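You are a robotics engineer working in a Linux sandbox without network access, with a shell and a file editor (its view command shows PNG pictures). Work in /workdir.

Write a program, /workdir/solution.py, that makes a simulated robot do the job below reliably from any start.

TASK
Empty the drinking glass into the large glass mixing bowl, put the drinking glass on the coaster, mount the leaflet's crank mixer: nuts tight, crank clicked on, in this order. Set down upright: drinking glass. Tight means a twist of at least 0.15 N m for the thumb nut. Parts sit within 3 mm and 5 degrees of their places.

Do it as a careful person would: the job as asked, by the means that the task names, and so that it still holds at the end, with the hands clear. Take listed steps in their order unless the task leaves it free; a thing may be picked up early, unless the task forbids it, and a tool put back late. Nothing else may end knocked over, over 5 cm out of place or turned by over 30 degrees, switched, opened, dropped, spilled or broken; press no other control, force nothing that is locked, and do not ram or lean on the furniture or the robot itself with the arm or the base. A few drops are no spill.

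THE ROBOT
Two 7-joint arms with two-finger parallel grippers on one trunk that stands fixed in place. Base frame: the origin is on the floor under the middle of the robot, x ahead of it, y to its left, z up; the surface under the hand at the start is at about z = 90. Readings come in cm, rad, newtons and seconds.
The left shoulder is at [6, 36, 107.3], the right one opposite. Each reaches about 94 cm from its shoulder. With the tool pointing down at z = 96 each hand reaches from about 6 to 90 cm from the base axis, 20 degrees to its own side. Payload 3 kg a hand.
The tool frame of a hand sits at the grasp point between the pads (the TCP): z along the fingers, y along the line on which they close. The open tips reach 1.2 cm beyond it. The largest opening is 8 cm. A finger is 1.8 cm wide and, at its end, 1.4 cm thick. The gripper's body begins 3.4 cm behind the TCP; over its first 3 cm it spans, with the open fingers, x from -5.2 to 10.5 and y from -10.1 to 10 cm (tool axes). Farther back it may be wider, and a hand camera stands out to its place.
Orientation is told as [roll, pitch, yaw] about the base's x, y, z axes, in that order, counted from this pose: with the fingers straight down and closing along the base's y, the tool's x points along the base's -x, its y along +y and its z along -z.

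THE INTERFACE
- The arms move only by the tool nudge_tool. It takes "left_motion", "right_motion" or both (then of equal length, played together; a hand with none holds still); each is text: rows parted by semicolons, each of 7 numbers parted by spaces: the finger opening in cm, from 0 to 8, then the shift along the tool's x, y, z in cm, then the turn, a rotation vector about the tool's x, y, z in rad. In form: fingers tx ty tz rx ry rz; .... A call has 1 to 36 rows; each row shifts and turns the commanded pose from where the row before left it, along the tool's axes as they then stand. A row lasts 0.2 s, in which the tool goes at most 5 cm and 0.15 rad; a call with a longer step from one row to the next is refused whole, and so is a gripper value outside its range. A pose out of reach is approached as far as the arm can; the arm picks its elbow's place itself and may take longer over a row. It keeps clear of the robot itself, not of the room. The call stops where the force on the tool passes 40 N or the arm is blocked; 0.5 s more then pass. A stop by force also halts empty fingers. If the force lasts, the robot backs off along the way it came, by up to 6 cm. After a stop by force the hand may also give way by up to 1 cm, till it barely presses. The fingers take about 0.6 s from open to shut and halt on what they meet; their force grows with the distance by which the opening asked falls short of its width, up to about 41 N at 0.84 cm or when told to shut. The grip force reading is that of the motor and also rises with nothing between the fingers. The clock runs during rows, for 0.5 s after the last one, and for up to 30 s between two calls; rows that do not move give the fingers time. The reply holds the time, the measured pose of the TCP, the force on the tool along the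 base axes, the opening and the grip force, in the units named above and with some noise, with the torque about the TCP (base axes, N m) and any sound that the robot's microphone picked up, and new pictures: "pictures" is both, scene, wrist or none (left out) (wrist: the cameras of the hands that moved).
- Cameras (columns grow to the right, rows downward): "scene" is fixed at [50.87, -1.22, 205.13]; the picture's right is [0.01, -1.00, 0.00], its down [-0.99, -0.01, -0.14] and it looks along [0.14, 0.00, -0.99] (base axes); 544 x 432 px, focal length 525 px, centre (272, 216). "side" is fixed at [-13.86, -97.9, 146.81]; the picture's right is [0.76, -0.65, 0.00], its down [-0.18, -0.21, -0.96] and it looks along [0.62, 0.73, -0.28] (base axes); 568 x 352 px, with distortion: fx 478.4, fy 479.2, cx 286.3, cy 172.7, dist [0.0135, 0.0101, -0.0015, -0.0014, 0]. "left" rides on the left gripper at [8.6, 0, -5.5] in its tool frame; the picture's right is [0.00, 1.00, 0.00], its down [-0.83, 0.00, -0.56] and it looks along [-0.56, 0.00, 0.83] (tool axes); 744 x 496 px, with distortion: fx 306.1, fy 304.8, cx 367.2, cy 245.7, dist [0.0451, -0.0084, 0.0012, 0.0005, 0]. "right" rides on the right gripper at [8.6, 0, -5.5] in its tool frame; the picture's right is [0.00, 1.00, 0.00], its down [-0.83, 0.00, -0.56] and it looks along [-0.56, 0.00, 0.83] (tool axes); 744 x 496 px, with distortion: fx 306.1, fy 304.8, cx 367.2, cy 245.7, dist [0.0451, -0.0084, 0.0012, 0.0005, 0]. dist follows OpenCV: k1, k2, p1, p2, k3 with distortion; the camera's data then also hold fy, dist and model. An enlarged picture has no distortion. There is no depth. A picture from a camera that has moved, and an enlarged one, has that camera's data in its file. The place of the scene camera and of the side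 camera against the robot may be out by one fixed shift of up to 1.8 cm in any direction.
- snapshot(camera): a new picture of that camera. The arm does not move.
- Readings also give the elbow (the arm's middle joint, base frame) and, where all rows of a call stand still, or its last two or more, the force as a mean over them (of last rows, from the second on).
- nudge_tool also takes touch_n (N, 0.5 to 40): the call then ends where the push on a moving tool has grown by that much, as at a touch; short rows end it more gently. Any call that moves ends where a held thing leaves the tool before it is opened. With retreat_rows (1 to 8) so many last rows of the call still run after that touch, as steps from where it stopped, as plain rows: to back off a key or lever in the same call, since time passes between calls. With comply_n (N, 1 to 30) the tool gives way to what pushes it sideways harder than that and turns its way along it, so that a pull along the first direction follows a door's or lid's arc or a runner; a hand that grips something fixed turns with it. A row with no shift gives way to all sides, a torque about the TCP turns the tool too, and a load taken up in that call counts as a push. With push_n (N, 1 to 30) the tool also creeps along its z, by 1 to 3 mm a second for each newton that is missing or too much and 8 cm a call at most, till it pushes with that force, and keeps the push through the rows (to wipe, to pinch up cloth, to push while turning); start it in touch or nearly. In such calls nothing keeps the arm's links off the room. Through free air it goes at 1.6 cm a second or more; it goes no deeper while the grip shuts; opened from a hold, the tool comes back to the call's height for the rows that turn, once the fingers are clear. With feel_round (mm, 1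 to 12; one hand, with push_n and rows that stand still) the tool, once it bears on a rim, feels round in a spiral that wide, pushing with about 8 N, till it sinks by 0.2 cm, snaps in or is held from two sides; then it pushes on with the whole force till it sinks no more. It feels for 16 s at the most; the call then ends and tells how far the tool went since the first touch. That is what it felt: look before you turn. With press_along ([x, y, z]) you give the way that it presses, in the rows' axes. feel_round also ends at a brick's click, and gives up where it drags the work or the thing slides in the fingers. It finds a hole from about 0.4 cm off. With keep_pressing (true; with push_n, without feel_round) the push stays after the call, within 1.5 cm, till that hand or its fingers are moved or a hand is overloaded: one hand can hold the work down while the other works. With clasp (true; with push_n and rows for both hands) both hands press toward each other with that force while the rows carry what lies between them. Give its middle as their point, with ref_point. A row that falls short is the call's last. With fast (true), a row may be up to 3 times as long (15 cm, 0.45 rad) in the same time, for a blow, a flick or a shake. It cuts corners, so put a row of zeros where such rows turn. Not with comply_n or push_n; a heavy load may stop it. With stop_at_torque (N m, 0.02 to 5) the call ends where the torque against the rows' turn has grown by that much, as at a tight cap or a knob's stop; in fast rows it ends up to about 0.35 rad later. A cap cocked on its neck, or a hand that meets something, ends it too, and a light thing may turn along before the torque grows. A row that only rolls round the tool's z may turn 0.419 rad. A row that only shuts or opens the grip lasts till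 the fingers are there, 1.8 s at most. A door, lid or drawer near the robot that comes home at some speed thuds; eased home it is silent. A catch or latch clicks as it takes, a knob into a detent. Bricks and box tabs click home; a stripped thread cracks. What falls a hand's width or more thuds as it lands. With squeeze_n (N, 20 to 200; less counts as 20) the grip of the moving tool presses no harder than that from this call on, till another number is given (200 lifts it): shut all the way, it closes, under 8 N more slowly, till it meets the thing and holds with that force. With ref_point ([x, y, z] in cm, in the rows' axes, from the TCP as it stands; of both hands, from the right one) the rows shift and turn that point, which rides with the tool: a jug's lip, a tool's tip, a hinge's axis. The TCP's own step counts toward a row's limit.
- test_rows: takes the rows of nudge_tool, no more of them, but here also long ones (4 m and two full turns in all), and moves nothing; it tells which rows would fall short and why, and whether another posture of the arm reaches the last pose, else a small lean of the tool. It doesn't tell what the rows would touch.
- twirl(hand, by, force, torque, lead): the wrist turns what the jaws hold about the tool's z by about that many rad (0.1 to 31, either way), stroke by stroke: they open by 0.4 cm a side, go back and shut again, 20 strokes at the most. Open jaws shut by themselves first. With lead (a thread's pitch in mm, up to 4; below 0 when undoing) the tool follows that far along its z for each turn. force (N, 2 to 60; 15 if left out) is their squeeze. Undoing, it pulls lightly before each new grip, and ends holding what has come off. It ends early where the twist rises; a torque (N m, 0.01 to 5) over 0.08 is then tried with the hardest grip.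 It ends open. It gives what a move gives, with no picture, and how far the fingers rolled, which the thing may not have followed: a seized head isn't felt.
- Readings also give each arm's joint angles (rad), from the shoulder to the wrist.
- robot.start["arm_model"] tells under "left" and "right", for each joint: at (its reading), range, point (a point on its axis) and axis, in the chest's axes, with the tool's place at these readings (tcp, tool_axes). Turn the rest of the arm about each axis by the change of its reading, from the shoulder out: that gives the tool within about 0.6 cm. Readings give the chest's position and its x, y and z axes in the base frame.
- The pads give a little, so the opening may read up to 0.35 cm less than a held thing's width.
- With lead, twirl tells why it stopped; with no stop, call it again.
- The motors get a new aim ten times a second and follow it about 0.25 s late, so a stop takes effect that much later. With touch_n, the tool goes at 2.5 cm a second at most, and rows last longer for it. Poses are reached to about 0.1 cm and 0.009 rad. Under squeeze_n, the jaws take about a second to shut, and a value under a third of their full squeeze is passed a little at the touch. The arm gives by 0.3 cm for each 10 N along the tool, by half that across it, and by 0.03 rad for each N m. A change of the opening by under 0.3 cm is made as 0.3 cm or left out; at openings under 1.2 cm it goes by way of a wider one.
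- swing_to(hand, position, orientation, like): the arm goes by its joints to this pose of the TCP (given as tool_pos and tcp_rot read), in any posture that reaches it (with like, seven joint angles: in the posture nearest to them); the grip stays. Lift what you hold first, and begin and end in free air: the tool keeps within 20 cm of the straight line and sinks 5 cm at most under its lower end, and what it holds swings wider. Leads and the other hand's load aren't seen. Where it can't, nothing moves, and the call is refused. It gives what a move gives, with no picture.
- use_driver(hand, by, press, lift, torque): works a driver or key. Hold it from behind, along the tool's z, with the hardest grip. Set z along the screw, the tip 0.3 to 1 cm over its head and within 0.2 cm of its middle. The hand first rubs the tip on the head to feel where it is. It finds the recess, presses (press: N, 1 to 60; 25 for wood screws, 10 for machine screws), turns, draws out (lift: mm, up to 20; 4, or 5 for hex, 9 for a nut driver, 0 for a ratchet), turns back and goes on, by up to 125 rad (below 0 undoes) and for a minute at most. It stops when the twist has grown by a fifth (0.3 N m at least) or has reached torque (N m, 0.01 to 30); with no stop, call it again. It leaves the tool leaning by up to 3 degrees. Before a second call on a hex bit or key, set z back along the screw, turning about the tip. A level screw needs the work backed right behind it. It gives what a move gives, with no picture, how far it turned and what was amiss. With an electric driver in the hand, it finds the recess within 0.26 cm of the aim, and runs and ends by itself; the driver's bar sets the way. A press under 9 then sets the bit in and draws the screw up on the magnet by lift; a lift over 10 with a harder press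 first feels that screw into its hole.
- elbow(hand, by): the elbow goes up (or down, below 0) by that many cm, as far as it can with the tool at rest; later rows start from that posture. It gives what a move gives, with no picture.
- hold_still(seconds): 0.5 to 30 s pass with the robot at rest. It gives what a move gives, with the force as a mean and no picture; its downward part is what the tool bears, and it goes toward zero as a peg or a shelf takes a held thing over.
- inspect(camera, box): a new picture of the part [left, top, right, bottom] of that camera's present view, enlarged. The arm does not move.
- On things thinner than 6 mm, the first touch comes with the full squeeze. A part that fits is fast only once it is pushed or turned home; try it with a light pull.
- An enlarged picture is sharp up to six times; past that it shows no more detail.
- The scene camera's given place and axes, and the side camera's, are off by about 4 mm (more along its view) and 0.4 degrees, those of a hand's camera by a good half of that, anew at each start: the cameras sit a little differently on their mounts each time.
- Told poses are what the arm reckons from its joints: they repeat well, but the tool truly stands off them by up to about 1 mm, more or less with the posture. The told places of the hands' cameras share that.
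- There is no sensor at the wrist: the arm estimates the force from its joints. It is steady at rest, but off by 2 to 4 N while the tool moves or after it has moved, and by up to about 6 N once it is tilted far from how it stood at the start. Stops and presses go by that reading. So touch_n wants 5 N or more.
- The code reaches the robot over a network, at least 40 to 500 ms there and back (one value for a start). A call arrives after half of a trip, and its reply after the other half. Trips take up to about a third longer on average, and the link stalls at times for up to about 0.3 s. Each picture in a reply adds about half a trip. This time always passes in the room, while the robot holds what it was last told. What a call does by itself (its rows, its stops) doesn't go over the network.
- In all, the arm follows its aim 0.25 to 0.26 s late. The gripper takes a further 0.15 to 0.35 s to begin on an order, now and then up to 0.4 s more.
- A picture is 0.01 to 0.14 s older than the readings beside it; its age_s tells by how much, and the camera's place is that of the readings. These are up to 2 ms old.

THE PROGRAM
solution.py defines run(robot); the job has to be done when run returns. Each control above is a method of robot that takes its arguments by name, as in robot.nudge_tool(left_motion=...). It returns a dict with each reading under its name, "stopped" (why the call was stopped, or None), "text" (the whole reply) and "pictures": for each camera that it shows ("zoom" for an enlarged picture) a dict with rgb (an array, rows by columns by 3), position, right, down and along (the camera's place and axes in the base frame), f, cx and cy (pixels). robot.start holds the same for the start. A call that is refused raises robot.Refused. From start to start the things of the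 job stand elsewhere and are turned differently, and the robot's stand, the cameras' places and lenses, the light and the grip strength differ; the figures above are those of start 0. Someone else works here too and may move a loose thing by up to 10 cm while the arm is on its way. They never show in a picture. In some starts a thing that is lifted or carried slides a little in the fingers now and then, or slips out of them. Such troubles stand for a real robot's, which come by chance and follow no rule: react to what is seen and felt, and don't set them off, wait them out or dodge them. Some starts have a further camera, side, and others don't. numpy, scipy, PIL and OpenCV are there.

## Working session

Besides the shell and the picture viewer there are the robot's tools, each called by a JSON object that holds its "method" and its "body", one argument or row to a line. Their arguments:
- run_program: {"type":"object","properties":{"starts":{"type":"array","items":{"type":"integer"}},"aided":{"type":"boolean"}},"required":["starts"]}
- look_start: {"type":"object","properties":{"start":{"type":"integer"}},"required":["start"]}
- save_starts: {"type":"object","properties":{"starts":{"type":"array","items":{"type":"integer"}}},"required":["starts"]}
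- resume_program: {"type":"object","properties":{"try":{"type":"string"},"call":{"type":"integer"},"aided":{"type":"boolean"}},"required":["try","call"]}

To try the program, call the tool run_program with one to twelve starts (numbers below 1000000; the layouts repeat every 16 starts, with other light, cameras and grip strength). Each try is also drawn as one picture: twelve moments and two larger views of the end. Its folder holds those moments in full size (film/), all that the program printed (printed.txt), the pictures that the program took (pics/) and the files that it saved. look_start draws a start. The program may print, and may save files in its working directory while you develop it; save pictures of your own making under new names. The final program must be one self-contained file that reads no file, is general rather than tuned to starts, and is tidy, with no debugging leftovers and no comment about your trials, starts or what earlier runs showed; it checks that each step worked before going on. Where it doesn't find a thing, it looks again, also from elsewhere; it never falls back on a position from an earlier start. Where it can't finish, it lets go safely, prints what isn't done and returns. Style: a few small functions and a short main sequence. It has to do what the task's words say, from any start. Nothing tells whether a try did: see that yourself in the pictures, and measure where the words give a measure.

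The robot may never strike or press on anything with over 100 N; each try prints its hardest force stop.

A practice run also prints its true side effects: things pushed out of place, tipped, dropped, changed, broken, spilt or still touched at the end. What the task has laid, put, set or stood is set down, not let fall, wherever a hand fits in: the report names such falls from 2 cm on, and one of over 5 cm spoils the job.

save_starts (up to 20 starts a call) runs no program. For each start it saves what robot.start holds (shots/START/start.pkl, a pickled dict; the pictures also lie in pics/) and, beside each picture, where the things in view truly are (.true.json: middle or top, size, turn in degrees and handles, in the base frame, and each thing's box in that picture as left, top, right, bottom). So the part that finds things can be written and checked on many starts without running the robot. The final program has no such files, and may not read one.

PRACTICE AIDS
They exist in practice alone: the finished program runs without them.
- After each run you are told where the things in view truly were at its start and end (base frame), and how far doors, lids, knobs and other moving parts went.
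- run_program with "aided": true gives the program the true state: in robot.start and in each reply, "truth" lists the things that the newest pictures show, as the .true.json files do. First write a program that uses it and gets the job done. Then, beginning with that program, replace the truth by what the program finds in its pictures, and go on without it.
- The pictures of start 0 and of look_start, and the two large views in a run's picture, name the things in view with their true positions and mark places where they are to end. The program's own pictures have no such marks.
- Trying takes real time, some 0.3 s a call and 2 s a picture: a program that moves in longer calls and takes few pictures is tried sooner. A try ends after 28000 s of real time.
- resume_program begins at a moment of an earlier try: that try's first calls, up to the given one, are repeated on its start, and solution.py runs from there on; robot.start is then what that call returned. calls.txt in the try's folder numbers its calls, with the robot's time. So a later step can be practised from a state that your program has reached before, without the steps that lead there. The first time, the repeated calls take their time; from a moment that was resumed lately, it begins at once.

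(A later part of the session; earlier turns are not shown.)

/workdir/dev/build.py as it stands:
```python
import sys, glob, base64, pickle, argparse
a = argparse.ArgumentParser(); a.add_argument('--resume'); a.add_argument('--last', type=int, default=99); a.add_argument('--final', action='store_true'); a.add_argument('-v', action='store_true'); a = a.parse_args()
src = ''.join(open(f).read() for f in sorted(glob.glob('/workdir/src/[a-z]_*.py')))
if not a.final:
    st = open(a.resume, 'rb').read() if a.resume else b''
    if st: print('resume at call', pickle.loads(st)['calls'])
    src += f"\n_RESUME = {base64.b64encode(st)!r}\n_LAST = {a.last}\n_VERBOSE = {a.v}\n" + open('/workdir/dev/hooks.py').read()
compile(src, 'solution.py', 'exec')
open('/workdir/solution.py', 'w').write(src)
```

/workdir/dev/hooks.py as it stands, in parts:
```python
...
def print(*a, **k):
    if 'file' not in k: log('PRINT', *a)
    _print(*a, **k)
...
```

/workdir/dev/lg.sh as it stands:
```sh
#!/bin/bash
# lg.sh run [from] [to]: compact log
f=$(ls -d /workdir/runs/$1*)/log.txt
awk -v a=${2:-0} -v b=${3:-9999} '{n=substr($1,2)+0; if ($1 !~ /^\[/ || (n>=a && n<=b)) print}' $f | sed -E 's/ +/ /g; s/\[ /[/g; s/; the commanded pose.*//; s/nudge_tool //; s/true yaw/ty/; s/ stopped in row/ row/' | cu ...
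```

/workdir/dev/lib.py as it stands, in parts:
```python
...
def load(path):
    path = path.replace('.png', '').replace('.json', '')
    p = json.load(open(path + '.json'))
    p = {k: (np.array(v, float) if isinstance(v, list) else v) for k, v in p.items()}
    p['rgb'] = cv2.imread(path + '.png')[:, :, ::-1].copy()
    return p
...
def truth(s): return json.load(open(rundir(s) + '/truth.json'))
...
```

```bash
cd /workdir; python - <<'E'
import json,glob
names={}
for s in range(16):
    d=glob.glob(f'runs/00[56]_start{s}')[0]
    T=json.load(open(d+'/truth.json'))
    if s==0: print(type(T), list(T)[:5] if isinstance(T,dict) else T[0])
    L=T['start'] if isinstance(T,dict) and 'start' in T else T
    for t in (L if isinstance(L,list) else L.values()):
        names.setdefault(t['name'],[]).append((s,t.get('size')))
for n,v in names.items():
    u={}
    for s,z in v: u.setdefault(str(z),[]).append(s)
    print(n, len(v), list(u.items())[:16] if len(u)<=16 else len(u))
E
```

```text
<class 'list'> {'name': 'drinking glass', 'centre': [75.4, -22.1, 95.4], 'size': [8.2, 8.2, 10.8], 'yaw': -91.0, 'tilt': 0, 'foot_top_z': [90.0, 100.8]}
drinking glass 16 [('[8.2, 8.2, 10.8]', [0, 1, 2, 3, 4, 5, 6, 7, 8, 9, 10, 11, 12, 13, 14, 15])]
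large glass mixing bowl 16 [('[22.8, 22.8, 10.3]', [0, 1, 2, 3, 4, 5, 6, 7, 8, 9, 10, 11, 12, 13, 14, 15])]
coaster 32 [('[8.0, 8.0]', [0, 1, 2, 3, 4, 5, 6, 7, 8, 9, 10, 11, 12, 13, 14, 15]), ('[9.6, 9.6, 0.6]', [0, 1, 2, 3, 4, 5, 6, 7, 8, 9, 10, 11, 12, 13, 14, 15])]
mixer bridge 16 [('[24.4, 8.7, 5.0]', [0, 1, 2, 3, 4, 5, 6, 7, 8, 9, 10, 11, 12, 13, 14, 15])]
beater 32 [('[3.8, 3.8, 11.9]', [0, 0, 1, 1, 2, 2, 3, 3, 4, 4, 5, 5, 6, 6, 7, 7, 8, 8, 9, 9, 10, 10, 11, 11, 12, 12, 13, 13, 14, 14, 15, 15])]
gearbox 16 [('[19.2, 4.1, 4.7]', [0, 1, 2, 3, 4, 5, 6, 7, 8, 9, 10, 11, 12, 13, 14, 15])]
thumb nut 32 [('[2.7, 2.7, 1.6]', [0, 0, 1, 1, 2, 2, 3, 3, 4, 4, 5, 5, 6, 6, 7, 7, 8, 8, 9, 9, 10, 10, 11, 11, 12, 12, 13, 13, 14, 14, 15, 15])]
crank 16 [('[7.9, 2.4, 4.6]', [0, 1, 2, 3, 4, 5, 6, 7, 8, 9, 10, 11, 12, 13, 14, 15])]
glass flour bowl 16 [('[19.8, 19.8, 9.0]', [0, 1, 2, 3, 4, 5, 6, 7, 8, 9, 10, 11, 12, 13, 14, 15])]
crank board 16 [('[15.0, 13.0, 1.6]', [0, 1, 2, 3, 4, 5, 6, 7, 8, 9, 10, 11, 12, 13, 14, 15])]
balloon whisk 16 [('[28.1, 6.6, 6.3]', [0, 1, 2, 3, 4, 5, 6, 7, 8, 9, 10, 11, 12, 13, 14, 15])]
kitchen scale tare button 7 [('None', [0, 2, 5, 6, 7, 13, 15])]
tablespoon 14 [('[20.4, 4.2, 1.8]', [0, 2, 3, 5, 6, 7, 8, 9, 10, 11, 12, 13, 14, 15])]
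mixer board 16 [('[23.0, 34.0, 11.2]', [0, 1, 2, 3, 4, 5, 6, 7, 8, 9, 10, 11, 12, 13, 14, 15])]
lid 16 [('[3.9, 3.9, 1.8]', [0, 2, 5, 6, 7, 7, 8, 9, 10, 11, 12, 13, 13, 14, 15, 15])]
small glass bowl 3 [('[11.9, 11.6, 5.4]', [0, 2, 6])]
mixer leaflet 15 [('[42.0, 19.3, 26.5]', [1, 2, 3, 4, 5, 6, 7, 8, 9, 10, 11, 12, 13, 14, 15])]
rubber spatula 5 [('[26.6, 5.4, 1.3]', [1, 3, 4, 8, 10])]
little glass dish 11 [('[9.9, 9.6, 4.6]', [1, 3, 4, 8, 9, 10, 11, 12, 13, 14, 15])]
pastry brush 1 [('[20.6, 3.6, 1.1]', [1])]
glass potato bowl 15 [('[19.8, 19.8, 9.0]', [1, 2, 3, 4, 5, 6, 7, 8, 9, 10, 11, 12, 13, 14, 15])]
paprika jar 11 [('[4.3, 4.3, 10.0]', [2, 5, 6, 7, 8, 9, 11, 12, 13, 14, 15])]
kitchen scale 1 [('[17.0, 22.0, 1.8]', [5])]
```

```bash
cd /workdir; dev/lg.sh 016_start5 0 50; ls runs/016_start5 | head -20; cat runs/016_start5/calls.txt | head -5
```

```text
[18] survey side bowl:0.75@[64. -46.] side bowl:0.46@[93. -43.] bowl:0.46@[53. -0.] leaflet:0.60@[101. 2.] mixer board:0.54@[68. 26.] crank board:0.47@[57. -23.] bridge:0
[18] ==== step 0 empty the glass into the bowl clock 24.4 real 102
[18] planned in 0 s
[18] approach glass right w 7.8 mounts True [81.84 -15.49 98.1 ] lean 0 yaw 0
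[21] meas glass [0.35] n1 moved 0.44 at [82.26 -15.63 95.41] yaw 0.0 tilt 0.0 ERR [0.06 0.17 0.01] ty -154.0 tilt 0
[24] meas glass [0.3] n2 moved 0.12 at [82.28 -15.75 95.41] yaw 0.0 tilt 0.0 ERR [-0.32 -0.05 0.01] ty -147.0 tilt 0
[25] at [82.29 -15.77 98.1 ] lean 0 yaw -0 q [0.23 0.99 0.06 0.76 -0.05 1.4 0.28]
[27] held glass [0.04, 0.41, 0.53] slid 0.54 w 7.62 at [82.16 -15.78 95.56] yaw -0.0 tilt 3.2 ERR [-0.44 -0.08 0.16] ty -147.0 tilt 0
[29] held glass [0.52, 0.52, 0.53] slid 0.00 w 7.62 at [77.78 -16.9 108.75] yaw -0.1 tilt 3.2 ERR [-0.42 -0.1 0.15] ty -147.0 tilt 0
[31] held glass [0.39, 0.39, 0.45] slid 0.00 w 7.62 at [51.95 -5.64 107.98] yaw 156.4 tilt 0.2 ERR [0.55 -0.14 0.18] ty 9.0 tilt 3
[31] meas bowl [0.25] n1 moved 0.70 at [52.9 -0.49 95.15] yaw 0.0 tilt 0.0 ERR [-0.3 0.31 -0.05] ty 0.0 tilt 0
[35] ==== step 1 put the glass on the coaster clock 103.0 real 232
[36] lower glass on coaster [79.65 -32.23 98.53] lean 3 yaw 150
[38] held glass [0.23, 0.44, 0.53] slid 0.21 w 7.62 at [79.76 -32.36 98.06] yaw 149.8 tilt 1.3 ERR [0.56 -0.36 0.16] ty 3.0 tilt 4
[38] meas coaster [0.55] n1 moved 0.53 at [80.05 -32.57 90.32] yaw -0.3 tilt 0.0 ERR [0.25 -0.17 0.02] ty -120.0 tilt 0
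[40] held glass [0.34, 0.47, 0.53] slid 0.15 w 7.62 at [80.04 -32.52 98.08] yaw 149.9 tilt 0.7 ERR [0.54 -0.32 0.18] ty 3.0 tilt 4
[40] meas coaster [0.56] n2 moved 0.05 at [80.06 -32.62 90.34] yaw -0.3 tilt 0.0 ERR [0.26 -0.22 0.04] ty -120.0 tilt 0
[42] right {'touch_n': 6} [79.93, -32.48, 98.8] F [-0.5, 0.9, -0.8] op 7.62 ["stopped in row 20 (right hand): TOUCH
[43] held glass [0.52, 0.53, 0.57] slid 0.01 w 7.62 at [79.98 -32.52 96.34] yaw 149.3 tilt 0.2 ERR [0.48 -0.32 0.14] ty 2.0 tilt 4
[43] lowered True off [-0.09 0.11 0.3 ] dist 0.34 q [-0.09 0.74 0.2 1.19 -0.13 1.27 -2.51]
[46] TROUBLE in measure the glass is not where it was [0.1]
[46] PRINT the glass is not where it was
[46] RECOVER
 File "solution.py", line 1367, in run
 else: _run(robot)
 ~~~~^^^^^^^
 File "solution.py", line 1249, in run
 attempt(cell, *step)
 ~~~~~~~^^^^^^^^^^^^^
 File "solution.py", line 1358, in attempt
 return _attempt(cell, step, *details)
 File "solution.py", line 1238, in attempt
 return step(cell, *details)
 File "solution.py", line 1178, in mount
 if cell.put(cell.holder() or cell.take(*cell.plan(loose))):
 ~~~~~~~~~^^^^^^^^^^^^^^^^^^^
 File "solution.py", line 1305, in g
 try: r = f(s, *a, **k)
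 ~^^^^^^^^^^^^
 File "solution.py", line 1057, in take
 self.approach(part, plan)
 ~~~~~~~~~~~~~^^^^^^^^^^^^
 File "solution.py", line 1305, in g
 try: r = f(s, *a, **k)
 ~^^^^^^^^^^^^
 File "solution.py", line 1052, in approach
 self.measure(part, [*views, self.look(arm)])
 ~~~~~~~~~~~~^^^^^^^^^^^^^^^^^^^^^^^^^^^^^^^^
 File "solution.py", line 1305, in g
 try: r = f(s, *a, **k)
 ~^^^^^^^^^^^^
 File "solution.py", line 973, in measure
 raise Trouble(f'the {thing.kind} is not where it was')
<run_path>.Trouble: the glass is not where it was

 raise Trouble(f'the {thing.kind} is not where it was')
<run_path>.Trouble: the glass is not where it was

calls.txt
film
film.png
log.txt
ov_021_meas_glass.jpg
ov_024_meas_glass.jpg
ov_027_held_glass.jpg
ov_029_held_glass.jpg
ov_031_held_glass.jpg
ov_031_meas_bowl.jpg
ov_038_held_glass.jpg
ov_038_meas_coaster.jpg
ov_040_held_glass.jpg
ov_040_meas_coaster.jpg
ov_043_held_glass.jpg
ov_046_fail_glass.jpg
ov_085_meas_glass.jpg
ov_088_fail_glass.jpg
pics
printed.txt
1 2.1 s nudge_tool
2 4.3 s nudge_tool
3 4.5 s snapshot
4 6.6 s nudge_tool
5 6.8 s snapshot
```

```bash
cd /workdir; ls runs/016_start9/*.pkl; dev/lg.sh 016_start9 | tail -22; python dev/build.py --resume runs/016_start9/state_06.pkl
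```

```text
runs/016_start9/state_00.pkl
runs/016_start9/state_01.pkl
runs/016_start9/state_02.pkl
runs/016_start9/state_03.pkl
runs/016_start9/state_04.pkl
runs/016_start9/state_05.pkl
runs/016_start9/state_06.pkl
[216] at [43.81 -37.18 91.73] lean 10 yaw 0 q [0.43 -0.3 -0.56 2.88 -0.4 0.37 0.24]
[218] held nut [0.58, 0.59, 0.59] slid 0.01 w 2.55 at [43.9 -37.15 90.86] yaw 0.1 tilt 0.0 ERR [-0. -0.05 0.06] ty -168.0 tilt 0
[220] held nut [0.72, 0.72, 0.72] slid 0.00 w 2.55 at [43.88 -37.16 109.49] yaw 0.1 tilt 0.0 ERR [-0.02 0.04 0.09] ty -168.0 tilt 0
[221] lower nut on gearbox [65.05 -3.1 104.62] lean 10 yaw 0
[223] held nut [0.59, 0.64, 0.65] slid 0.05 w 2.55 at [65.15 0.39 105.78] yaw 0.5 tilt 0.1 ERR [-0.05 -0.01 0.08] ty -168.0 tilt 0
[225] held nut [0.63, 0.64, 0.63] slid 0.01 w 2.55 at [65.18 -6.58 105.85] yaw 0.0 tilt 0.3 ERR [-0.12 0.02 0.05] ty -168.0 tilt 1
[227] held nut [0.63, 0.64, 0.66] slid 0.01 w 2.55 at [65.2 -3.18 105.69] yaw 0.5 tilt 0.2 ERR [0. -0.08 0.09] ty -168.0 tilt 0
[227] meas gearbox [0.55] n3 moved 0.28 at [65. 5.23 104.41] yaw -89.2 tilt 0.0 ERR [-0.1 0.03 0.11] ty 90.0 tilt 0
[229] right {'touch_n': 6} [64.97, -3.05, 105.7] F [-0.6, -0.4, -0.5] op 2.55 ["stopped in row 12 (right hand): TOUCH
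[230] held nut [0.65, 0.65, 0.65] slid 0.00 w 2.55 at [65.1 -3.07 104.89] yaw 0.8 tilt 0.2 ERR [-0.1 -0.07 0.09] ty -167.0 tilt 0
[230] lowered False off [-0.02 -0.1 1.03] dist 1.04 q [0.7 0.33 -0.19 1.71 -0.03 0.96 0.52]
[231] lower nut on gearbox [64.99 -2.95 104.67] lean 10 yaw 1
[233] held nut [0.63, 0.66, 0.65] slid 0.04 w 2.55 at [65.12 0.46 105.8 ] yaw 0.7 tilt 0.2 ERR [0.02 -0.04 0.1 ] ty -168.0 tilt 0
[235] held nut [0.65, 0.66, 0.66] slid 0.01 w 2.55 at [65.11 -6.37 105.86] yaw 0.9 tilt 0.2 ERR [-0.09 -0.07 0.06] ty -167.0 tilt 0
[237] held nut [0.6, 0.61, 0.68] slid 0.13 w 2.55 at [65.17 -2.91 105.87] yaw 0.8 tilt 0.5 ERR [-0.03 -0.01 0.07] ty -167.0 tilt 0
[237] meas gearbox [0.55] n3 moved 0.04 at [64.97 5.23 104.43] yaw -89.2 tilt 0.0 ERR [-0.13 0.03 0.13] ty 90.0 tilt 0
[239] right {'touch_n': 6} [64.96, -3.11, 104.74] F [0.2, -0.2, -1.4] op 2.55 ["stopped in row 21 (right hand): TOUCH
[240] held nut [0.55, 0.57, 0.62] slid 0.11 w 2.55 at [65.04 -3.12 103.95] yaw 0.8 tilt 0.4 ERR [-0.06 -0.02 0.15] ty -167.0 tilt 0
[240] lowered True off [-0.06 -0.15 0.07] dist 0.17 q [0.68 0.33 -0.17 1.74 -0.03 0.92 0.52]
[243] meas nut [0.73] n1 moved 0.16 at [65.13 -3.12 103.88] yaw 0.8 tilt 0.0 ERR [0.03 -0.02 0.08] ty -167.0 tilt 0
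[243] put -> True
[243] end clock 478.2 real 954
resume at call 208
```

{"method": "resume_program", "body": {
  "try": "016_start9",
  "call": 208,
  "aided": true
}}

```text
start 9: the program ran to its end; ended at 1167 s after 231 calls; force stops 0; side effects: none; picture: runs/017_start9/film.png
truly, at the start (base frame, cm): drinking glass middle [65.9, -14.3, 95.4], turned -91.0 degrees; large glass mixing bowl middle [65.0, 5.0, 95.2], turned -90.0 degrees; coaster top [69.6, -28.5, 90.5], turned -101.0 degrees; mixer bridge middle [59.0, 36.5, 93.3], turned 0.0 degrees; beater middle [68.0, 27.8, 97.1], turned 123.0 degrees; beater middle [77.7, 29.6, 92.1], turned 110.0 degrees; gearbox middle [52.4, 23.3, 93.1], turned 180.0 degrees; thumb nut middle [48.6, -15.2, 91.6], turned -94.0 degrees; thumb nut middle [43.9, -37.1, 90.8], turned -169.0 degrees; crank middle [54.8, -19.2, 93.1], turned -94.0 degrees; mixer board middle [62.5, 31.0, 95.6], turned -90.0 degrees
truly, at the end (base frame, cm): drinking glass middle [69.7, -28.3, 96.0], turned 58.0 degrees; large glass mixing bowl middle [66.8, 4.9, 95.2], turned -111.0 degrees; coaster top [69.6, -28.5, 90.5], turned -101.0 degrees; mixer bridge middle [67.5, 4.5, 101.6], turned -119.0 degrees; beater middle [66.4, 2.5, 97.5], turned 96.0 degrees; beater middle [68.5, 6.5, 97.5], turned 72.0 degrees; gearbox middle [67.5, 4.4, 104.3], turned 61.0 degrees; thumb nut middle [48.6, -15.2, 91.6], turned -94.0 degrees; thumb nut middle [63.5, -2.7, 103.2], turned 121.0 degrees; crank middle [54.8, -19.2, 93.1], turned -94.0 degrees; balloon whisk middle [62.8, 47.5, 92.2], turned 4.0 degrees; crank board middle [51.8, -18.9, 90.8], turned -94.0 degrees; kitchen scale tare button middle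 [49.4, 67.5, 91.9], slid to -0.0 (shut 0.0, open 0.2)
truly, parts that move: kitchen scale tare button slides from 0 (shut) to 2 (open) mm: -0 at the start, -0 to -0 on the way, -0 at the end
the nut does not get tight
the gearbox is not where it was
(cell, *details)
  File "solution.py", line 1189, in screw
    nut = next(nut for nut in cell.all('nut') if nut.base and not nut.tight)
StopIteration
```

```bash
cd /workdir; W=330 dev/lg.sh 017_start9 | grep -v '^ ' | tail -62
```

```text
[263] held nut [0.68, 0.68, 0.69] slid 0.01 w 2.55 at [65.04 0.38 106.01] yaw 0.8 tilt 0.2 ERR [-0.06 -0.02 0.11] ty -167.0 tilt 1
[265] held nut [0.67, 0.67, 0.67] slid 0.00 w 2.55 at [64.91 -6.45 105.91] yaw 0.4 tilt 0.1 ERR [-0.09 -0.05 0.11] ty -168.0 tilt 0
[267] held nut [0.68, 0.68, 0.68] slid 0.01 w 2.55 at [65.09 -3.24 106.04] yaw 0.3 tilt 0.0 ERR [-0.11 -0.04 0.14] ty -168.0 tilt 0
[267] meas gearbox [0.55] n3 moved 0.10 at [64.94 5.22 104.43] yaw -89.6 tilt 0.1 ERR [-0.16 -0.08 0.13] ty 90.0 tilt 0
[270] held nut [0.62, 0.62, 0.62] slid 0.01 w 2.55 at [64.98 -3.12 103.93] yaw 0.3 tilt 0.3 ERR [-0.02 -0.02 0.13] ty -168.0 tilt 0
[270] lowered True off [-0.03 -0.13 0.04] dist 0.14 q [0.64 0.33 -0.13 1.74 -0.06 0.92 0.55]
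[273] meas nut [0.73] n1 moved 0.13 at [65.06 -3.1 103.89] yaw 0.4 tilt 0.1 ERR [0.06 -0. 0.09] ty -168.0 tilt 0
[273] put -> True
[273] ==== step 7 tighten a nut clock 513.7 real 1397
[273] approach nut right w 2.65 mounts True [65.06 -3.1 104.54] lean 0 yaw 0
[276] meas nut [0.71] n1 moved 0.02 at [65.05 -3.12 103.89] yaw 0.4 tilt 0.1 ERR [0.05 -0.02 0.09] ty -168.0 tilt 0
[279] meas nut [0.75] n2 moved 0.01 at [65.05 -3.11 103.89] yaw 0.4 tilt 0.1 ERR [0.05 -0.01 0.09] ty -168.0 tilt 0
[280] at [65.12 -3.06 104.57] lean 0 yaw 1 q [0.59 0.42 -0.1 1.56 0.04 1.17 0.47]
[281] twirl right {} [64.84, -3.16, 104.59] F [1.7, 1.7, 0.2] op 4.07 ['fingers rolled: 8.674']
[282] twirl right {} [64.84, -3.11, 104.4] F [0.2, -1.7, -0.4] op 4.07 ['fingers rolled: 9.425']
[283] twirl right {} [64.77, -3.13, 104.28] F [0.2, -0.9, -0.5] op 4.07 ['fingers rolled: 9.425']
[284] twirl right {} [64.64, -3.06, 104.28] F [0.5, -1.1, -0.9] op 4.07 ['fingers rolled: 7.278']
[285] twirl right {} [64.64, -3.12, 104.18] F [1.5, -0.4, -0.8] op 4.07 ['fingers rolled: 2.967', 'stopped: the twist at the wrist rose to the torque asked for']
[288] right {'push_n': 8} [64.67, -3.15, 104.16] F [0.1, -1.8, 5.5] op 2.55 []
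[294] twist 0.165 1.6
[301] twist 0.073 1.606
[302] twirl right {} [64.7, -3.19, 104.13] F [-0.4, -0.6, -1.0] op 4.07 ['fingers rolled: 0.017', 'stopped: the twist at the wrist rose to the torque asked for']
[305] right {'push_n': 8} [64.74, -3.28, 104.09] F [-1.7, -3.3, 7.9] op 2.55 []
[311] twist 0.323 -2.176
[318] twist 0.178 -2.168
[319] twirl right {} [64.77, -3.26, 104.02] F [2.1, -1.0, -0.2] op 4.11 ['fingers rolled: 0.0', 'stopped: the twist at the wrist rose to the torque asked for']
[320] right {} [64.76, -3.26, 104.04] F [2.2, -1.0, -1.7] op 4.11 ['right hand out of reach, approached as far as the arm can: row 18 (row 18: joint 7 at its end (1 is ']
[322] right {'push_n': 8} [64.71, -3.23, 103.79] F [-0.3, -0.1, 7.7] op 2.63 []
[328] twist 0.378 -3.056
[335] twist 0.252 -3.049
[338] meas gearbox [0.7] n1 moved 1.96 at [65.52 4.88 104.44] yaw -97.2 tilt 0.1 ERR [-0.28 0.08 0.14] ty 83.0 tilt 0
[338] PRINT the nut does not get tight
[338] RECOVER
[346] left {} [68.02, 8.49, 122.16] F [2.0, 1.1, 1.4] op 7.99 ['left hand out of reach, approached as far as the arm can: row 7 (row 7: joint 1 at its end (1 is at ']
[359] survey side bowl:0.73@[59. -42.] bowl:0.48@[65. 5.] side bowl:0.44@[89. -38.] leaflet:0.55@[92. 8.] mixer board:0.53@[63. 31.] crank board:0.61@[52. -19.] bridge:0.72@[65. 5.] gearbox:0.63@[66. 5.] glass:0.62@[69. -28.] coaster:0.68@[70. -28.] nut:0.76@[65. -3.] nut:0.72@[49. -15.] beater:0.64@[65. 3.] crank:0.58@[55. -16.
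[359] approach nut right w 2.65 mounts True [64.52 -3.38 104.55] lean 0 yaw 3
[362] meas nut [0.54] n1 moved 0.33 at [64.19 -3.33 103.89] yaw -7.2 tilt 0.1 ERR [-0.51 -0.03 0.69] ty 145.0 tilt 0
[365] meas nut [0.45] n2 moved 0.01 at [64.2 -3.34 103.88] yaw -7.2 tilt 0.1 ERR [-0.5 -0.04 0.68] ty 145.0 tilt 0
[366] at [64.16 -3.34 104.51] lean 0 yaw 3 q [-0.39 0.78 1.24 1.56 -0.74 1.35 0.87]
[367] twirl right {} [64.13, -3.3, 104.52] F [1.6, 0.1, -0.7] op 4.11 ['fingers rolled: 0.0', 'stopped: the twist at the wrist rose to the torque asked for']
[370] right {'push_n': 8} [63.97, -3.26, 104.41] F [-4.4, -1.0, 7.8] op 2.59 []
[376] twist 0.277 2.084
[383] twist 0.133 2.056
[384] twirl right {} [64.0, -3.32, 104.36] F [2.6, 0.1, 0.5] op 4.11 ['fingers rolled: 0.0', 'stopped: the twist at the wrist rose to the torque asked for']
[387] right {'push_n': 8} [63.89, -3.46, 104.32] F [-4.4, -4.2, 6.6] op 2.55 []
[393] twist 0.252 -1.239
[400] twist 0.202 -1.241
[401] twirl right {} [63.94, -3.51, 104.32] F [1.9, -0.2, -1.2] op 4.07 ['fingers rolled: 0.0', 'stopped: the twist at the wrist rose to the torque asked for']
[404] right {'push_n': 8} [63.71, -3.21, 104.16] F [-2.8, 3.6, 3.4] op 2.63 []
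[410] twist 0.372 -1.855
[417] twist 0.120 -1.854
[420] TROUBLE in measure the gearbox is not where it was [0.13]
[420] PRINT the gearbox is not where it was
[420] RECOVER
[439] survey side bowl:0.73@[59. -42.] side bowl:0.44@[89. -38.] leaflet:0.55@[92. 8.] mixer board:0.53@[63. 31.] crank board:0.61@[52. -19.] bridge:0.72@[65. 5.] gearbox:0.63@[66. 5.] glass:0.62@[69. -28.] coaster:0.68@[70. -28.] nut:0.76@[64. -3.] nut:0.72@[49. -15.] beater:0.64@[65. 3.] crank:0.58@[55. -16.] beater:0.45@[65. 
[439] Traceback (most recent call last):
StopIteration

[439] PRINT (cell, *details)
StopIteration

[439] end clock 1166.5 real 3215
```

```bash
cd /workdir; W=230 dev/lg.sh 016_start2 92 135 | grep -v '^ '; echo; W=260 dev/lg.sh 016_start0 66 175 | grep -v '^ ' | cut -c1-230
```

```text
[92] held beater [0.54, 0.55, 0.58] slid 0.01 w 1.29 at [70. -2.74 97.59] yaw 0.3 tilt 0.1 ERR [0. 0.06 0.09] ty -90.0 tilt 0
[92] lowered True off [-0.03 0.05 0. ] dist 0.07 q [0.63 0.71 -0.13 1.13 0.09 1.31 0.52]
[95] meas beater [0.64] n1 moved 0.08 at [70.08 -2.76 97.55] yaw 0.5 tilt 0.2 ERR [0.08 0.04 0.05] ty -90.0 tilt 0
[95] put -> True
[95] ==== step 4 hang a beater in the bridge clock 217.5 real 386
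[95] planned in 2 s
[95] approach beater left w 2.8 mounts False [77.92 22.46 92.87] lean 28 yaw -57
[98] meas beater [0.58] n1 moved 0.25 at [82.18 21.28 92.1 ] yaw 168.3 tilt 92.3 ERR [-0.02 -0.02 0.1 ] ty 79.0 tilt 92
[101] meas beater [0.62] n2 moved 0.17 at [82.27 21.19 92.04] yaw 168.3 tilt 92.0 ERR [0.07 -0.11 0.04] ty 79.0 tilt 92
[102] at [77.97 22.36 92.89] lean 27 yaw -55 q [0.09 0.6 0.06 1.67 0.55 0.64 -1.24]
[104] held beater [0.16, 0.19, 0.22, 0.16, 0.19, 0.24, 0.3, 0.2, 0.2, 0.23, 0.29, 0.2, 0.21, 0.38, 0.43, 0.15, 0.18, 0.35, 0.27, 0.14, 0.27, 0.24, 0.36, 0.15, 0.24, 0.34, 0.41] slid 5.21 w 2.28 at [81.32 19.33 92.33] yaw 39.8 tilt
[106] held beater [0.17, 0.2, 0.25, 0.28, 0.22, 0.23, 0.24, 0.28, 0.21, 0.25, 0.29, 0.16, 0.14, 0.23, 0.23, 0.29, 0.28, 0.41, 0.29, 0.27, 0.31, 0.43, 0.21, 0.17, 0.15, 0.25, 0.29] slid 3.97 w 2.03 at [81.1 19.61 102.03] yaw 87.5 t
[106] TROUBLE in put there is no way to put the beater down [0.17, 0.2, 0.25, 0.28, 0.22, 0.23, 0.24, 0.28, 0.21, 0.25, 0.29, 0.16, 0.14, 0.23, 0.23, 0.29, 0.28, 0.41, 0.29, 0.27, 0.31, 0.43, 0.21, 0.17, 0.15, 0.25, 0.29]
[106] PRINT there is no way to put the beater down
[106] RECOVER
[107] left {} [44.01, 34.11, 128.01] F [0.4, 0.8, -1.0] op 0.44 ['heard: thud', 'stopped in row 17 (left hand): the held thing left the tool
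[107] TROUBLE in go the left arm fell short: row 17 (left hand): the held thing left the tool
[107] PRINT the left arm fell short: row 17 (left hand): the held thing left the tool
[107] RECOVER
[124] survey side bowl:0.78@[64. -52.] bowl:0.45@[70. -5.] side bowl:0.40@[93. -48.] leaflet:0.54@[97. -2.] mixer board:0.57@[67. 21.] crank board:0.53@[57. -30.] bridge:0.73@[70. -5.] gearbox:0.66@[59. 13.] glass:0.57@[75. -37.] 
[124] TROUBLE in put there is no way to put the beater down [0.17, 0.2, 0.25, 0.28, 0.22, 0.23, 0.24, 0.28, 0.21, 0.25, 0.29, 0.16, 0.14, 0.23, 0.23, 0.29, 0.28, 0.41, 0.29, 0.27, 0.31, 0.43, 0.21, 0.17, 0.15, 0.25, 0.29, 0.56, 0.
[124] PRINT there is no way to put the beater down
[124] Traceback (most recent call last):
<run_path>.Trouble: there is no way to put the beater down

[124] PRINT n.py", line 1119, in put
<run_path>.Trouble: there is no way to put the beater down

[124] end clock 271.1 real 503

[68] meas bridge [0.46] n1 moved 0.29 at [75.12 -5.21 101.48] yaw -90.4 tilt 0.1 ERR [0.02 -0.31 -0.22] ty -90.0 tilt 0
[68] put -> True
[68] ==== step 3 hang a beater in the bridge clock 186.9 real 311
[68] planned in 3 s
[68] approach beater left w 1.4 mounts True [85.36 28.78 93.15] lean 42 yaw 130
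[72] meas beater [0.57] n1 moved 0.38 at [88.8 24.39 92. ] yaw 129.9 tilt 80.8 ERR [0. 0.09 -0. ] ty -138.0 tilt 81
[74] left {'touch_n': 6} [83.65, 30.68, 95.89] F [-1.2, 0.0, 4.1] op 2.96 ["stopped in row 8 (left hand): TOUCH
[74] TROUBLE in approach the hand met something on its way to the beater [0.57]
[74] PRINT the hand met something on its way to the beater
[74] RECOVER
[94] survey side bowl:0.71@[69. -52.] bowl:0.40@[75. -5.] leaflet:0.57@[106. -3.] mixer board:0.55@[73. 21.] crank board:0.55@[63. -29.] bridge:0.67@[75. -5.] gearbox:0.63@[61. 17.] glass:0.58@[83. -36.] coaster:0.61@[83. -36.] nu
[94] planned in 1 s
[94] approach beater left w 1.4 mounts True [85.3 28.71 93.14] lean 26 yaw -51
[98] meas beater [0.72] n1 moved 0.68 at [88.88 24.12 91.74] yaw 129.6 tilt 77.1 ERR [0.08 -0.18 -0.26] ty -138.0 tilt 81
[100] left {'touch_n': 6} [85.24, 28.71, 94.26] F [0.0, 1.6, 3.9] op 3.02 ["stopped in row 18 (left hand): TOUCH
[100] TROUBLE in approach the hand met something on its way to the beater [0.72]
[100] PRINT the hand met something on its way to the beater
[100] RECOVER
[120] survey side bowl:0.71@[69. -52.] bowl:0.40@[75. -5.] leaflet:0.57@[106. -3.] mixer board:0.55@[73. 21.] crank board:0.55@[63. -29.] bridge:0.67@[75. -5.] gearbox:0.63@[61. 17.] glass:0.58@[83. -36.] coaster:0.61@[83. -36.] n
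[120] planned in 1 s
[120] approach beater left w 1.4 mounts True [85.59 28.26 93.24] lean 5 yaw -51
[125] meas beater [0.6] n1 moved 0.33 at [88.9 24.13 91.84] yaw 129.8 tilt 79.4 ERR [0.1 -0.17 -0.16] ty -138.0 tilt 81
[128] meas beater [0.63] n2 moved 0.17 at [88.83 24.19 91.93] yaw 129.8 tilt 78.9 ERR [-0.07 0.09 -0.07] ty -139.0 tilt 81
[129] at [85.56 28.39 93.26] lean 7 yaw -51 q [0.27 0.99 -0.37 0.95 0.44 1.18 -0.97]
[131] held beater [0.66, 0.68, 0.75] slid 0.38 w 1.25 at [88.72 24.21 91.86] yaw 129.6 tilt 77.3 ERR [-0.18 0.01 -0.14] ty -139.0 tilt 81
[133] held beater [0.57, 0.72, 0.73] slid 0.08 w 1.25 at [85.68 24.46 108.24] yaw 129.9 tilt 77.2 ERR [-0.22 0.06 -0.16] ty -139.0 tilt 81
[134] lower beater on bridge [74.97 -7.38 102.78] lean 70 yaw -176
[136] held beater [0.68, 0.69, 0.71] slid 0.02 w 1.25 at [75.12 -7.41 107.97] yaw -0.6 tilt 0.2 ERR [0.22 0.09 0.27] ty 105.0 tilt 3
[136] meas bridge [0.68] n1 moved 0.39 at [75.05 -4.85 101.51] yaw -90.2 tilt 0.0 ERR [-0.05 0.05 -0.19] ty -90.0 tilt 0
[138] held beater [0.7, 0.7, 0.72] slid 0.01 w 1.25 at [74.97 -6.95 108. ] yaw -0.2 tilt 0.3 ERR [0.17 0.15 0.2 ] ty 106.0 tilt 4
[138] meas bridge [0.7] n2 moved 0.08 at [75.04 -4.88 101.56] yaw -90.2 tilt 0.0 ERR [-0.06 0.02 -0.14] ty -90.0 tilt 0
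[142] held beater [0.6, 0.61, 0.64] slid 0.01 w 1.25 at [75.04 -7.01 99.67] yaw -0.1 tilt 0.2 ERR [0.14 0.09 0.27] ty 106.0 tilt 3
[142] meas bridge [0.71] n1 moved 0.31 at [74.81 -4.9 101.64] yaw -90.5 tilt 0.1 ERR [-0.09 0.1 -0.06] ty -91.0 tilt 0
[144] left {'touch_n': 6} [74.68, -7.06, 103.25] F [-0.9, -1.4, 2.2] op 1.25 ["stopped in row 20 (left hand): TOUCH
[145] held beater [0.59, 0.59, 0.65] slid 0.00 w 1.25 at [74.85 -7.03 97.85] yaw -0.5 tilt 0.5 ERR [0.15 0.07 0.25] ty 105.0 tilt 3
[145] lowered True off [0.02 0.02 0.31] dist 0.33 q [1.23 0.82 -0.89 1.52 -1.39 0.2 -0.97]
[148] meas beater [0.61] n1 moved 0.09 at [74.75 -7.01 97.56] yaw -0.5 tilt 0.3 ERR [-0.15 0.09 0.06] ty 105.0 tilt 0
[148] put -> True
[148] ==== step 4 hang a beater in the bridge clock 360.5 real 489
[148] planned in 4 s
[148] approach beater left w 3.7 mounts False [70.14 10.32 93.25] lean 35 yaw 141
[152] meas beater [0.59] n1 moved 0.38 at [73.93 8.84 92. ] yaw 159.0 tilt 80.9 ERR [-0.07 0.14 0. ] ty 104.0 tilt 80
[155] meas beater [0.61] n2 moved 0.05 at [73.9 8.84 92.03] yaw 159.0 tilt 80.9 ERR [-0.1 0.14 0.03] ty 104.0 tilt 80
[156] at [69.99 10.42 93.23] lean 34 yaw 142 q [1.13 0.63 -0.83 1.92 1.41 0.58 1.82]
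[158] held beater [0.37, 0.44, 0.55] slid 0.40 w 3.38 at [74.02 8.95 91.93] yaw 159.1 tilt 80.8 ERR [-0.18 0.05 -0.07] ty 105.0 tilt 81
[160] held beater [0.64, 0.64, 0.66] slid 0.01 w 3.38 at [69.83 13.21 108.11] yaw 158.9 tilt 80.7 ERR [-0.07 0.11 -0.09] ty 105.0 tilt 81
[161] lower beater on table [40.98 -16.18 92.75] lean 38 yaw 100
[163] held beater [0.63, 0.64, 0.65] slid 0.01 w 3.38 at [43.06 -20.12 93.74] yaw 116.8 tilt 84.6 ERR [-0.04 0.18 -0.16] ty 52.0 tilt 85
[166] held beater [0.55, 0.58, 0.62] slid 0.13 w 3.38 at [42.9 -20.04 91.59] yaw 122.1 tilt 84.9 ERR [-0.1 0.06 -0.01] ty 48.0 tilt 86
[166] lowered True off [-0.14 0.02 -0.15] dist 0.21 q [1.96 0.58 -1.04 2.13 1.67 0.68 1.46]
[169] meas beater [0.53] n1 moved 0.19 at [42.92 -19.98 91.75] yaw 120.0 tilt 85.7 ERR [-0.08 0.22 0.15] ty 44.0 tilt 86
[169] put -> False
[169] planned in 0 s
[169] approach beater left w 1.4 mounts True [40.08 -15.11 92.41] lean 31 yaw -60
[172] meas beater [0.73] n1 moved 0.58 at [42.87 -20.43 91.53] yaw 120.0 tilt 85.7 ERR [-0.13 -0.23 -0.07] ty 44.0 tilt 86
[175] meas beater [0.7] n2 moved 0.37 at [42.81 -20.56 91.44] yaw 119.5 tilt 84.5 ERR [-0.19 -0.16 -0.16] ty 42.0 tilt 86
<run_path>.Trouble: the left arm fell short: out of reach

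<run_path>.Trouble: the left arm fell short: out of reach
```

```bash
cd /workdir; python - <<'E'
import pickle
s=pickle.load(open('shots/0/start.pkl','rb'))
for side in ('left','right'): print(side, s['arm_model'][side]['range'])
print(s['text'][:1500])
E
python dev/top.py 2>&1 | tail -2; sed -n 1,22p dev/top.py
```

```text
left [[-2.86234, 2.86234], [-1.72788, 1.72788], [-2.86234, 2.86234], [0.10472, 3.03687], [-2.86234, 2.86234], [-0.57596, 3.12414], [-3.64774, 2.07694]]
right [[-2.86234, 2.86234], [-1.72788, 1.72788], [-2.86234, 2.86234], [0.10472, 3.03687], [-2.86234, 2.86234], [-0.57596, 3.12414], [-3.64774, 2.07694]]
clock: 0.0
left_tool_pos: [47.74, 8.32, 130.53]
left_tcp_rot: [0.0, -0.001, 0.0]
left_ft_force: [0.0, 0.0, 0.0]
left_moment: [0.0, 0.0, 0.0]
left_opening: 8.0
left_finger_force: 0.0
left_joint angles: [0.449, -0.143, 0.122, 1.628, 0.016, 1.655, 0.571]
left_elbow: [8.78, 33.49, 139.71]
right_tool_pos: [58.64, -37.02, 131.82]
right_tcp_rot: [0.0, -0.002, -0.002]
right_ft_force: [0.0, 0.0, 0.0]
right_moment: [0.0, 0.0, 0.0]
right_opening: 8.0
right_finger_force: 0.1
right_joint angles: [0.002, -0.044, -0.021, 1.48, -0.002, 1.703, -0.017]
right_elbow: [12.9, -36.21, 139.22]
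chest position: [-0.02, 0.01, 107.31]
chest axes: [[1.0, -0.0002, 0.0], [0.0002, 1.0, 0.0], [0.0, 0.0, 1.0]]
                                         ~~~~^^^^^^^^^^^^^^^^^^^^^^^^
FileNotFoundError: [Errno 2] No such file or directory: 'things1.pkl'
from pl1 import *
def topview(th, hands=(), x0=52, x1=102, y0=-18, y1=50, k=9):
    im = np.full((int((x1-x0)*k), int((y1-y0)*k), 3), 255, np.uint8)
    px = lambda p: (int((y1 - p[1]) * k), int((x1 - p[0]) * k))
    for v in range(-40, 110, 10):
        cv2.line(im, px((v, y0)), px((v, y1)), (225,)*3); cv2.line(im, px((x0, v)), px((x1, v)), (225,)*3)
        cv2.putText(im, str(v), px((v, y1)), 0, .4, (0,0,0)); cv2.putText(im, str(v), px((x0+.3, v)), 0, .4, (0,0,0))
    pts = np.vstack([np.c_[apply(t.pose, t.shape.cloud), np.full(len(t.shape.cloud), t.kind == 'beater')] for t in th])
    for p in pts[np.argsort(pts[:, 2])]:
        c = (0, 0, 0) if p[3] else (200, 200, 200) if p[2] < 91.2 else (0, 170, 0) if p[2] < 95.5 else (255, 140, 0) if p[2] < 102 else (255, 0, 255)
        cv2.circle(im, px(p), 1, c, -1)
    for T, op in hands:
        for p in apply(T, np.r_[PALM.cloud, fingers(op).cloud]):
            if p[2] < 103: cv2.circle(im, px(p), 1, (0, 0, 255), -1)
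    for s in (36, -36): cv2.circle(im, px((6, s)), int(79.7 * k), (0, 180, 255), 1)
    return im
if __name__ == '__main__':
    ims = []
    for n in (1, 2, 7, 8, 10, 11, 13, 0, 9):
        th = [Thing(*t) for t in pickle.load(open(f'things{n}.pkl', 'rb'))]
        im = topview(th); cv2.putText(im, str(n), (30, 30), 0, 1, (255, 0, 0), 2); ims.append(im)
    save('m', *ims, cols=3)
```

```bash
cd /workdir/dev; OMP_NUM_THREADS=1 python top.py; W=260 ./lg.sh 016_start0 175 230 | grep -v '^ ' | cut -c1-250; grep -h "short" ../runs/016_start0/log.txt | tail -3 | cut -c1-400
```

```text
[175] meas beater [0.7] n2 moved 0.37 at [42.81 -20.56 91.44] yaw 119.5 tilt 84.5 ERR [-0.19 -0.16 -0.16] ty 42.0 tilt 86
[176] at [40.27 -15.53 92.23] lean 30 yaw -63 q [2.07 0.63 -1.07 2.15 1.46 0.48 -1.14]
[178] held beater [0.66, 0.72, 0.77] slid 0.39 w 1.25 at [42.87 -20.6 91.63] yaw 120.6 tilt 86.3 ERR [-0.13 -0.1 0.03] ty 40.0 tilt 87
[180] held beater [0.76, 0.76, 0.76] slid 0.00 w 1.25 at [42.84 -20.56 107.8 ] yaw 119.1 tilt 86.2 ERR [-0.06 -0.06 -0. ] ty 40.0 tilt 87
[181] lower beater on bridge [74.6 -2.73 103.26] lean 57 yaw 164
[183] held beater [0.61, 0.61, 0.65] slid 0.01 w 1.25 at [74.83 -2.77 108.14] yaw -15.6 tilt 0.3 ERR [-0.07 0.03 0.04] ty -31.0 tilt 1
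[183] meas bridge [0.6] n1 moved 0.10 at [74.87 -4.85 101.68] yaw -90.6 tilt 0.1 ERR [-0.03 0.05 -0.02] ty -91.0 tilt 0
[187] held beater [0.63, 0.64, 0.67] slid 0.01 w 1.25 at [74.97 -2.71 99.78] yaw -15.6 tilt 0.4 ERR [-0.03 -0.01 0.08] ty -31.0 tilt 0
[187] meas bridge [0.71] n1 moved 0.06 at [74.82 -4.84 101.68] yaw -90.6 tilt 0.1 ERR [-0.08 0.06 -0.02] ty -91.0 tilt 0
[190] held beater [0.65, 0.67, 0.7] slid 0.01 w 1.25 at [74.87 -2.72 97.58] yaw -15.5 tilt 0.5 ERR [-0.03 -0.02 0.08] ty -31.0 tilt 0
[190] lowered True off [-0. -0.01 0. ] dist 0.08 q [1.08 0.68 -0.68 1.79 -0.13 -0.17 -2.54]
[193] meas beater [0.76] n1 moved 0.14 at [74.74 -2.7 97.63] yaw -15.6 tilt 0.2 ERR [-0.16 0.1 0.13] ty -31.0 tilt 0
[193] put -> True
[193] ==== step 5 put the gearbox on clock 468.0 real 751
[193] planned in 0 s
[193] approach gearbox right w 4 mounts True [60.52 17.05 92.9 ] lean 0 yaw -11
[194] left {} [54.35, 19.1, 123.3] F [1.5, 0.4, 2.5] op 2.36 ['left hand out of reach, approached as far as the arm can: row 17 (row 17: joint 2, 7 at its end (1 i']
[194] TROUBLE in go the left arm fell short: out of reach [0.76]
[194] PRINT the left arm fell short: out of reach
[194] RECOVER
[196] left {} [54.25, 19.15, 123.36] F [1.0, 0.7, 1.8] op 8.0 ['left hand out of reach, approached as far as the arm can: row 2 (row 2: joint 2, 7 at its end (1 is ']
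[196] TROUBLE in go the left arm fell short: out of reach [0.76]
[196] PRINT the left arm fell short: out of reach
[196] RECOVER
[197] left {} [54.23, 19.14, 123.47] F [0.6, 0.9, 1.0] op 8.0 ['left hand out of reach, approached as far as the arm can: row 2 (row 2: joint 2, 7 at its end (1 is ']
[197] TROUBLE in go the left arm fell short: out of reach [0.76]
[197] PRINT the left arm fell short: out of reach
[197] Traceback (most recent call last):
<run_path>.Trouble: the left arm fell short: out of reach

[197] PRINT raise Trouble(f"the {self.side} arm fell short: {self.reply['stopped'] or 'out of reach'}")
<run_path>.Trouble: the left arm fell short: out of reach

[197] end clock 478.2 real 767
<run_path>.Trouble: the left arm fell short: out of reach
[197] PRINT raise Trouble(f"the {self.side} arm fell short: {self.reply['stopped'] or 'out of reach'}")
<run_path>.Trouble: the left arm fell short: out of reach
```

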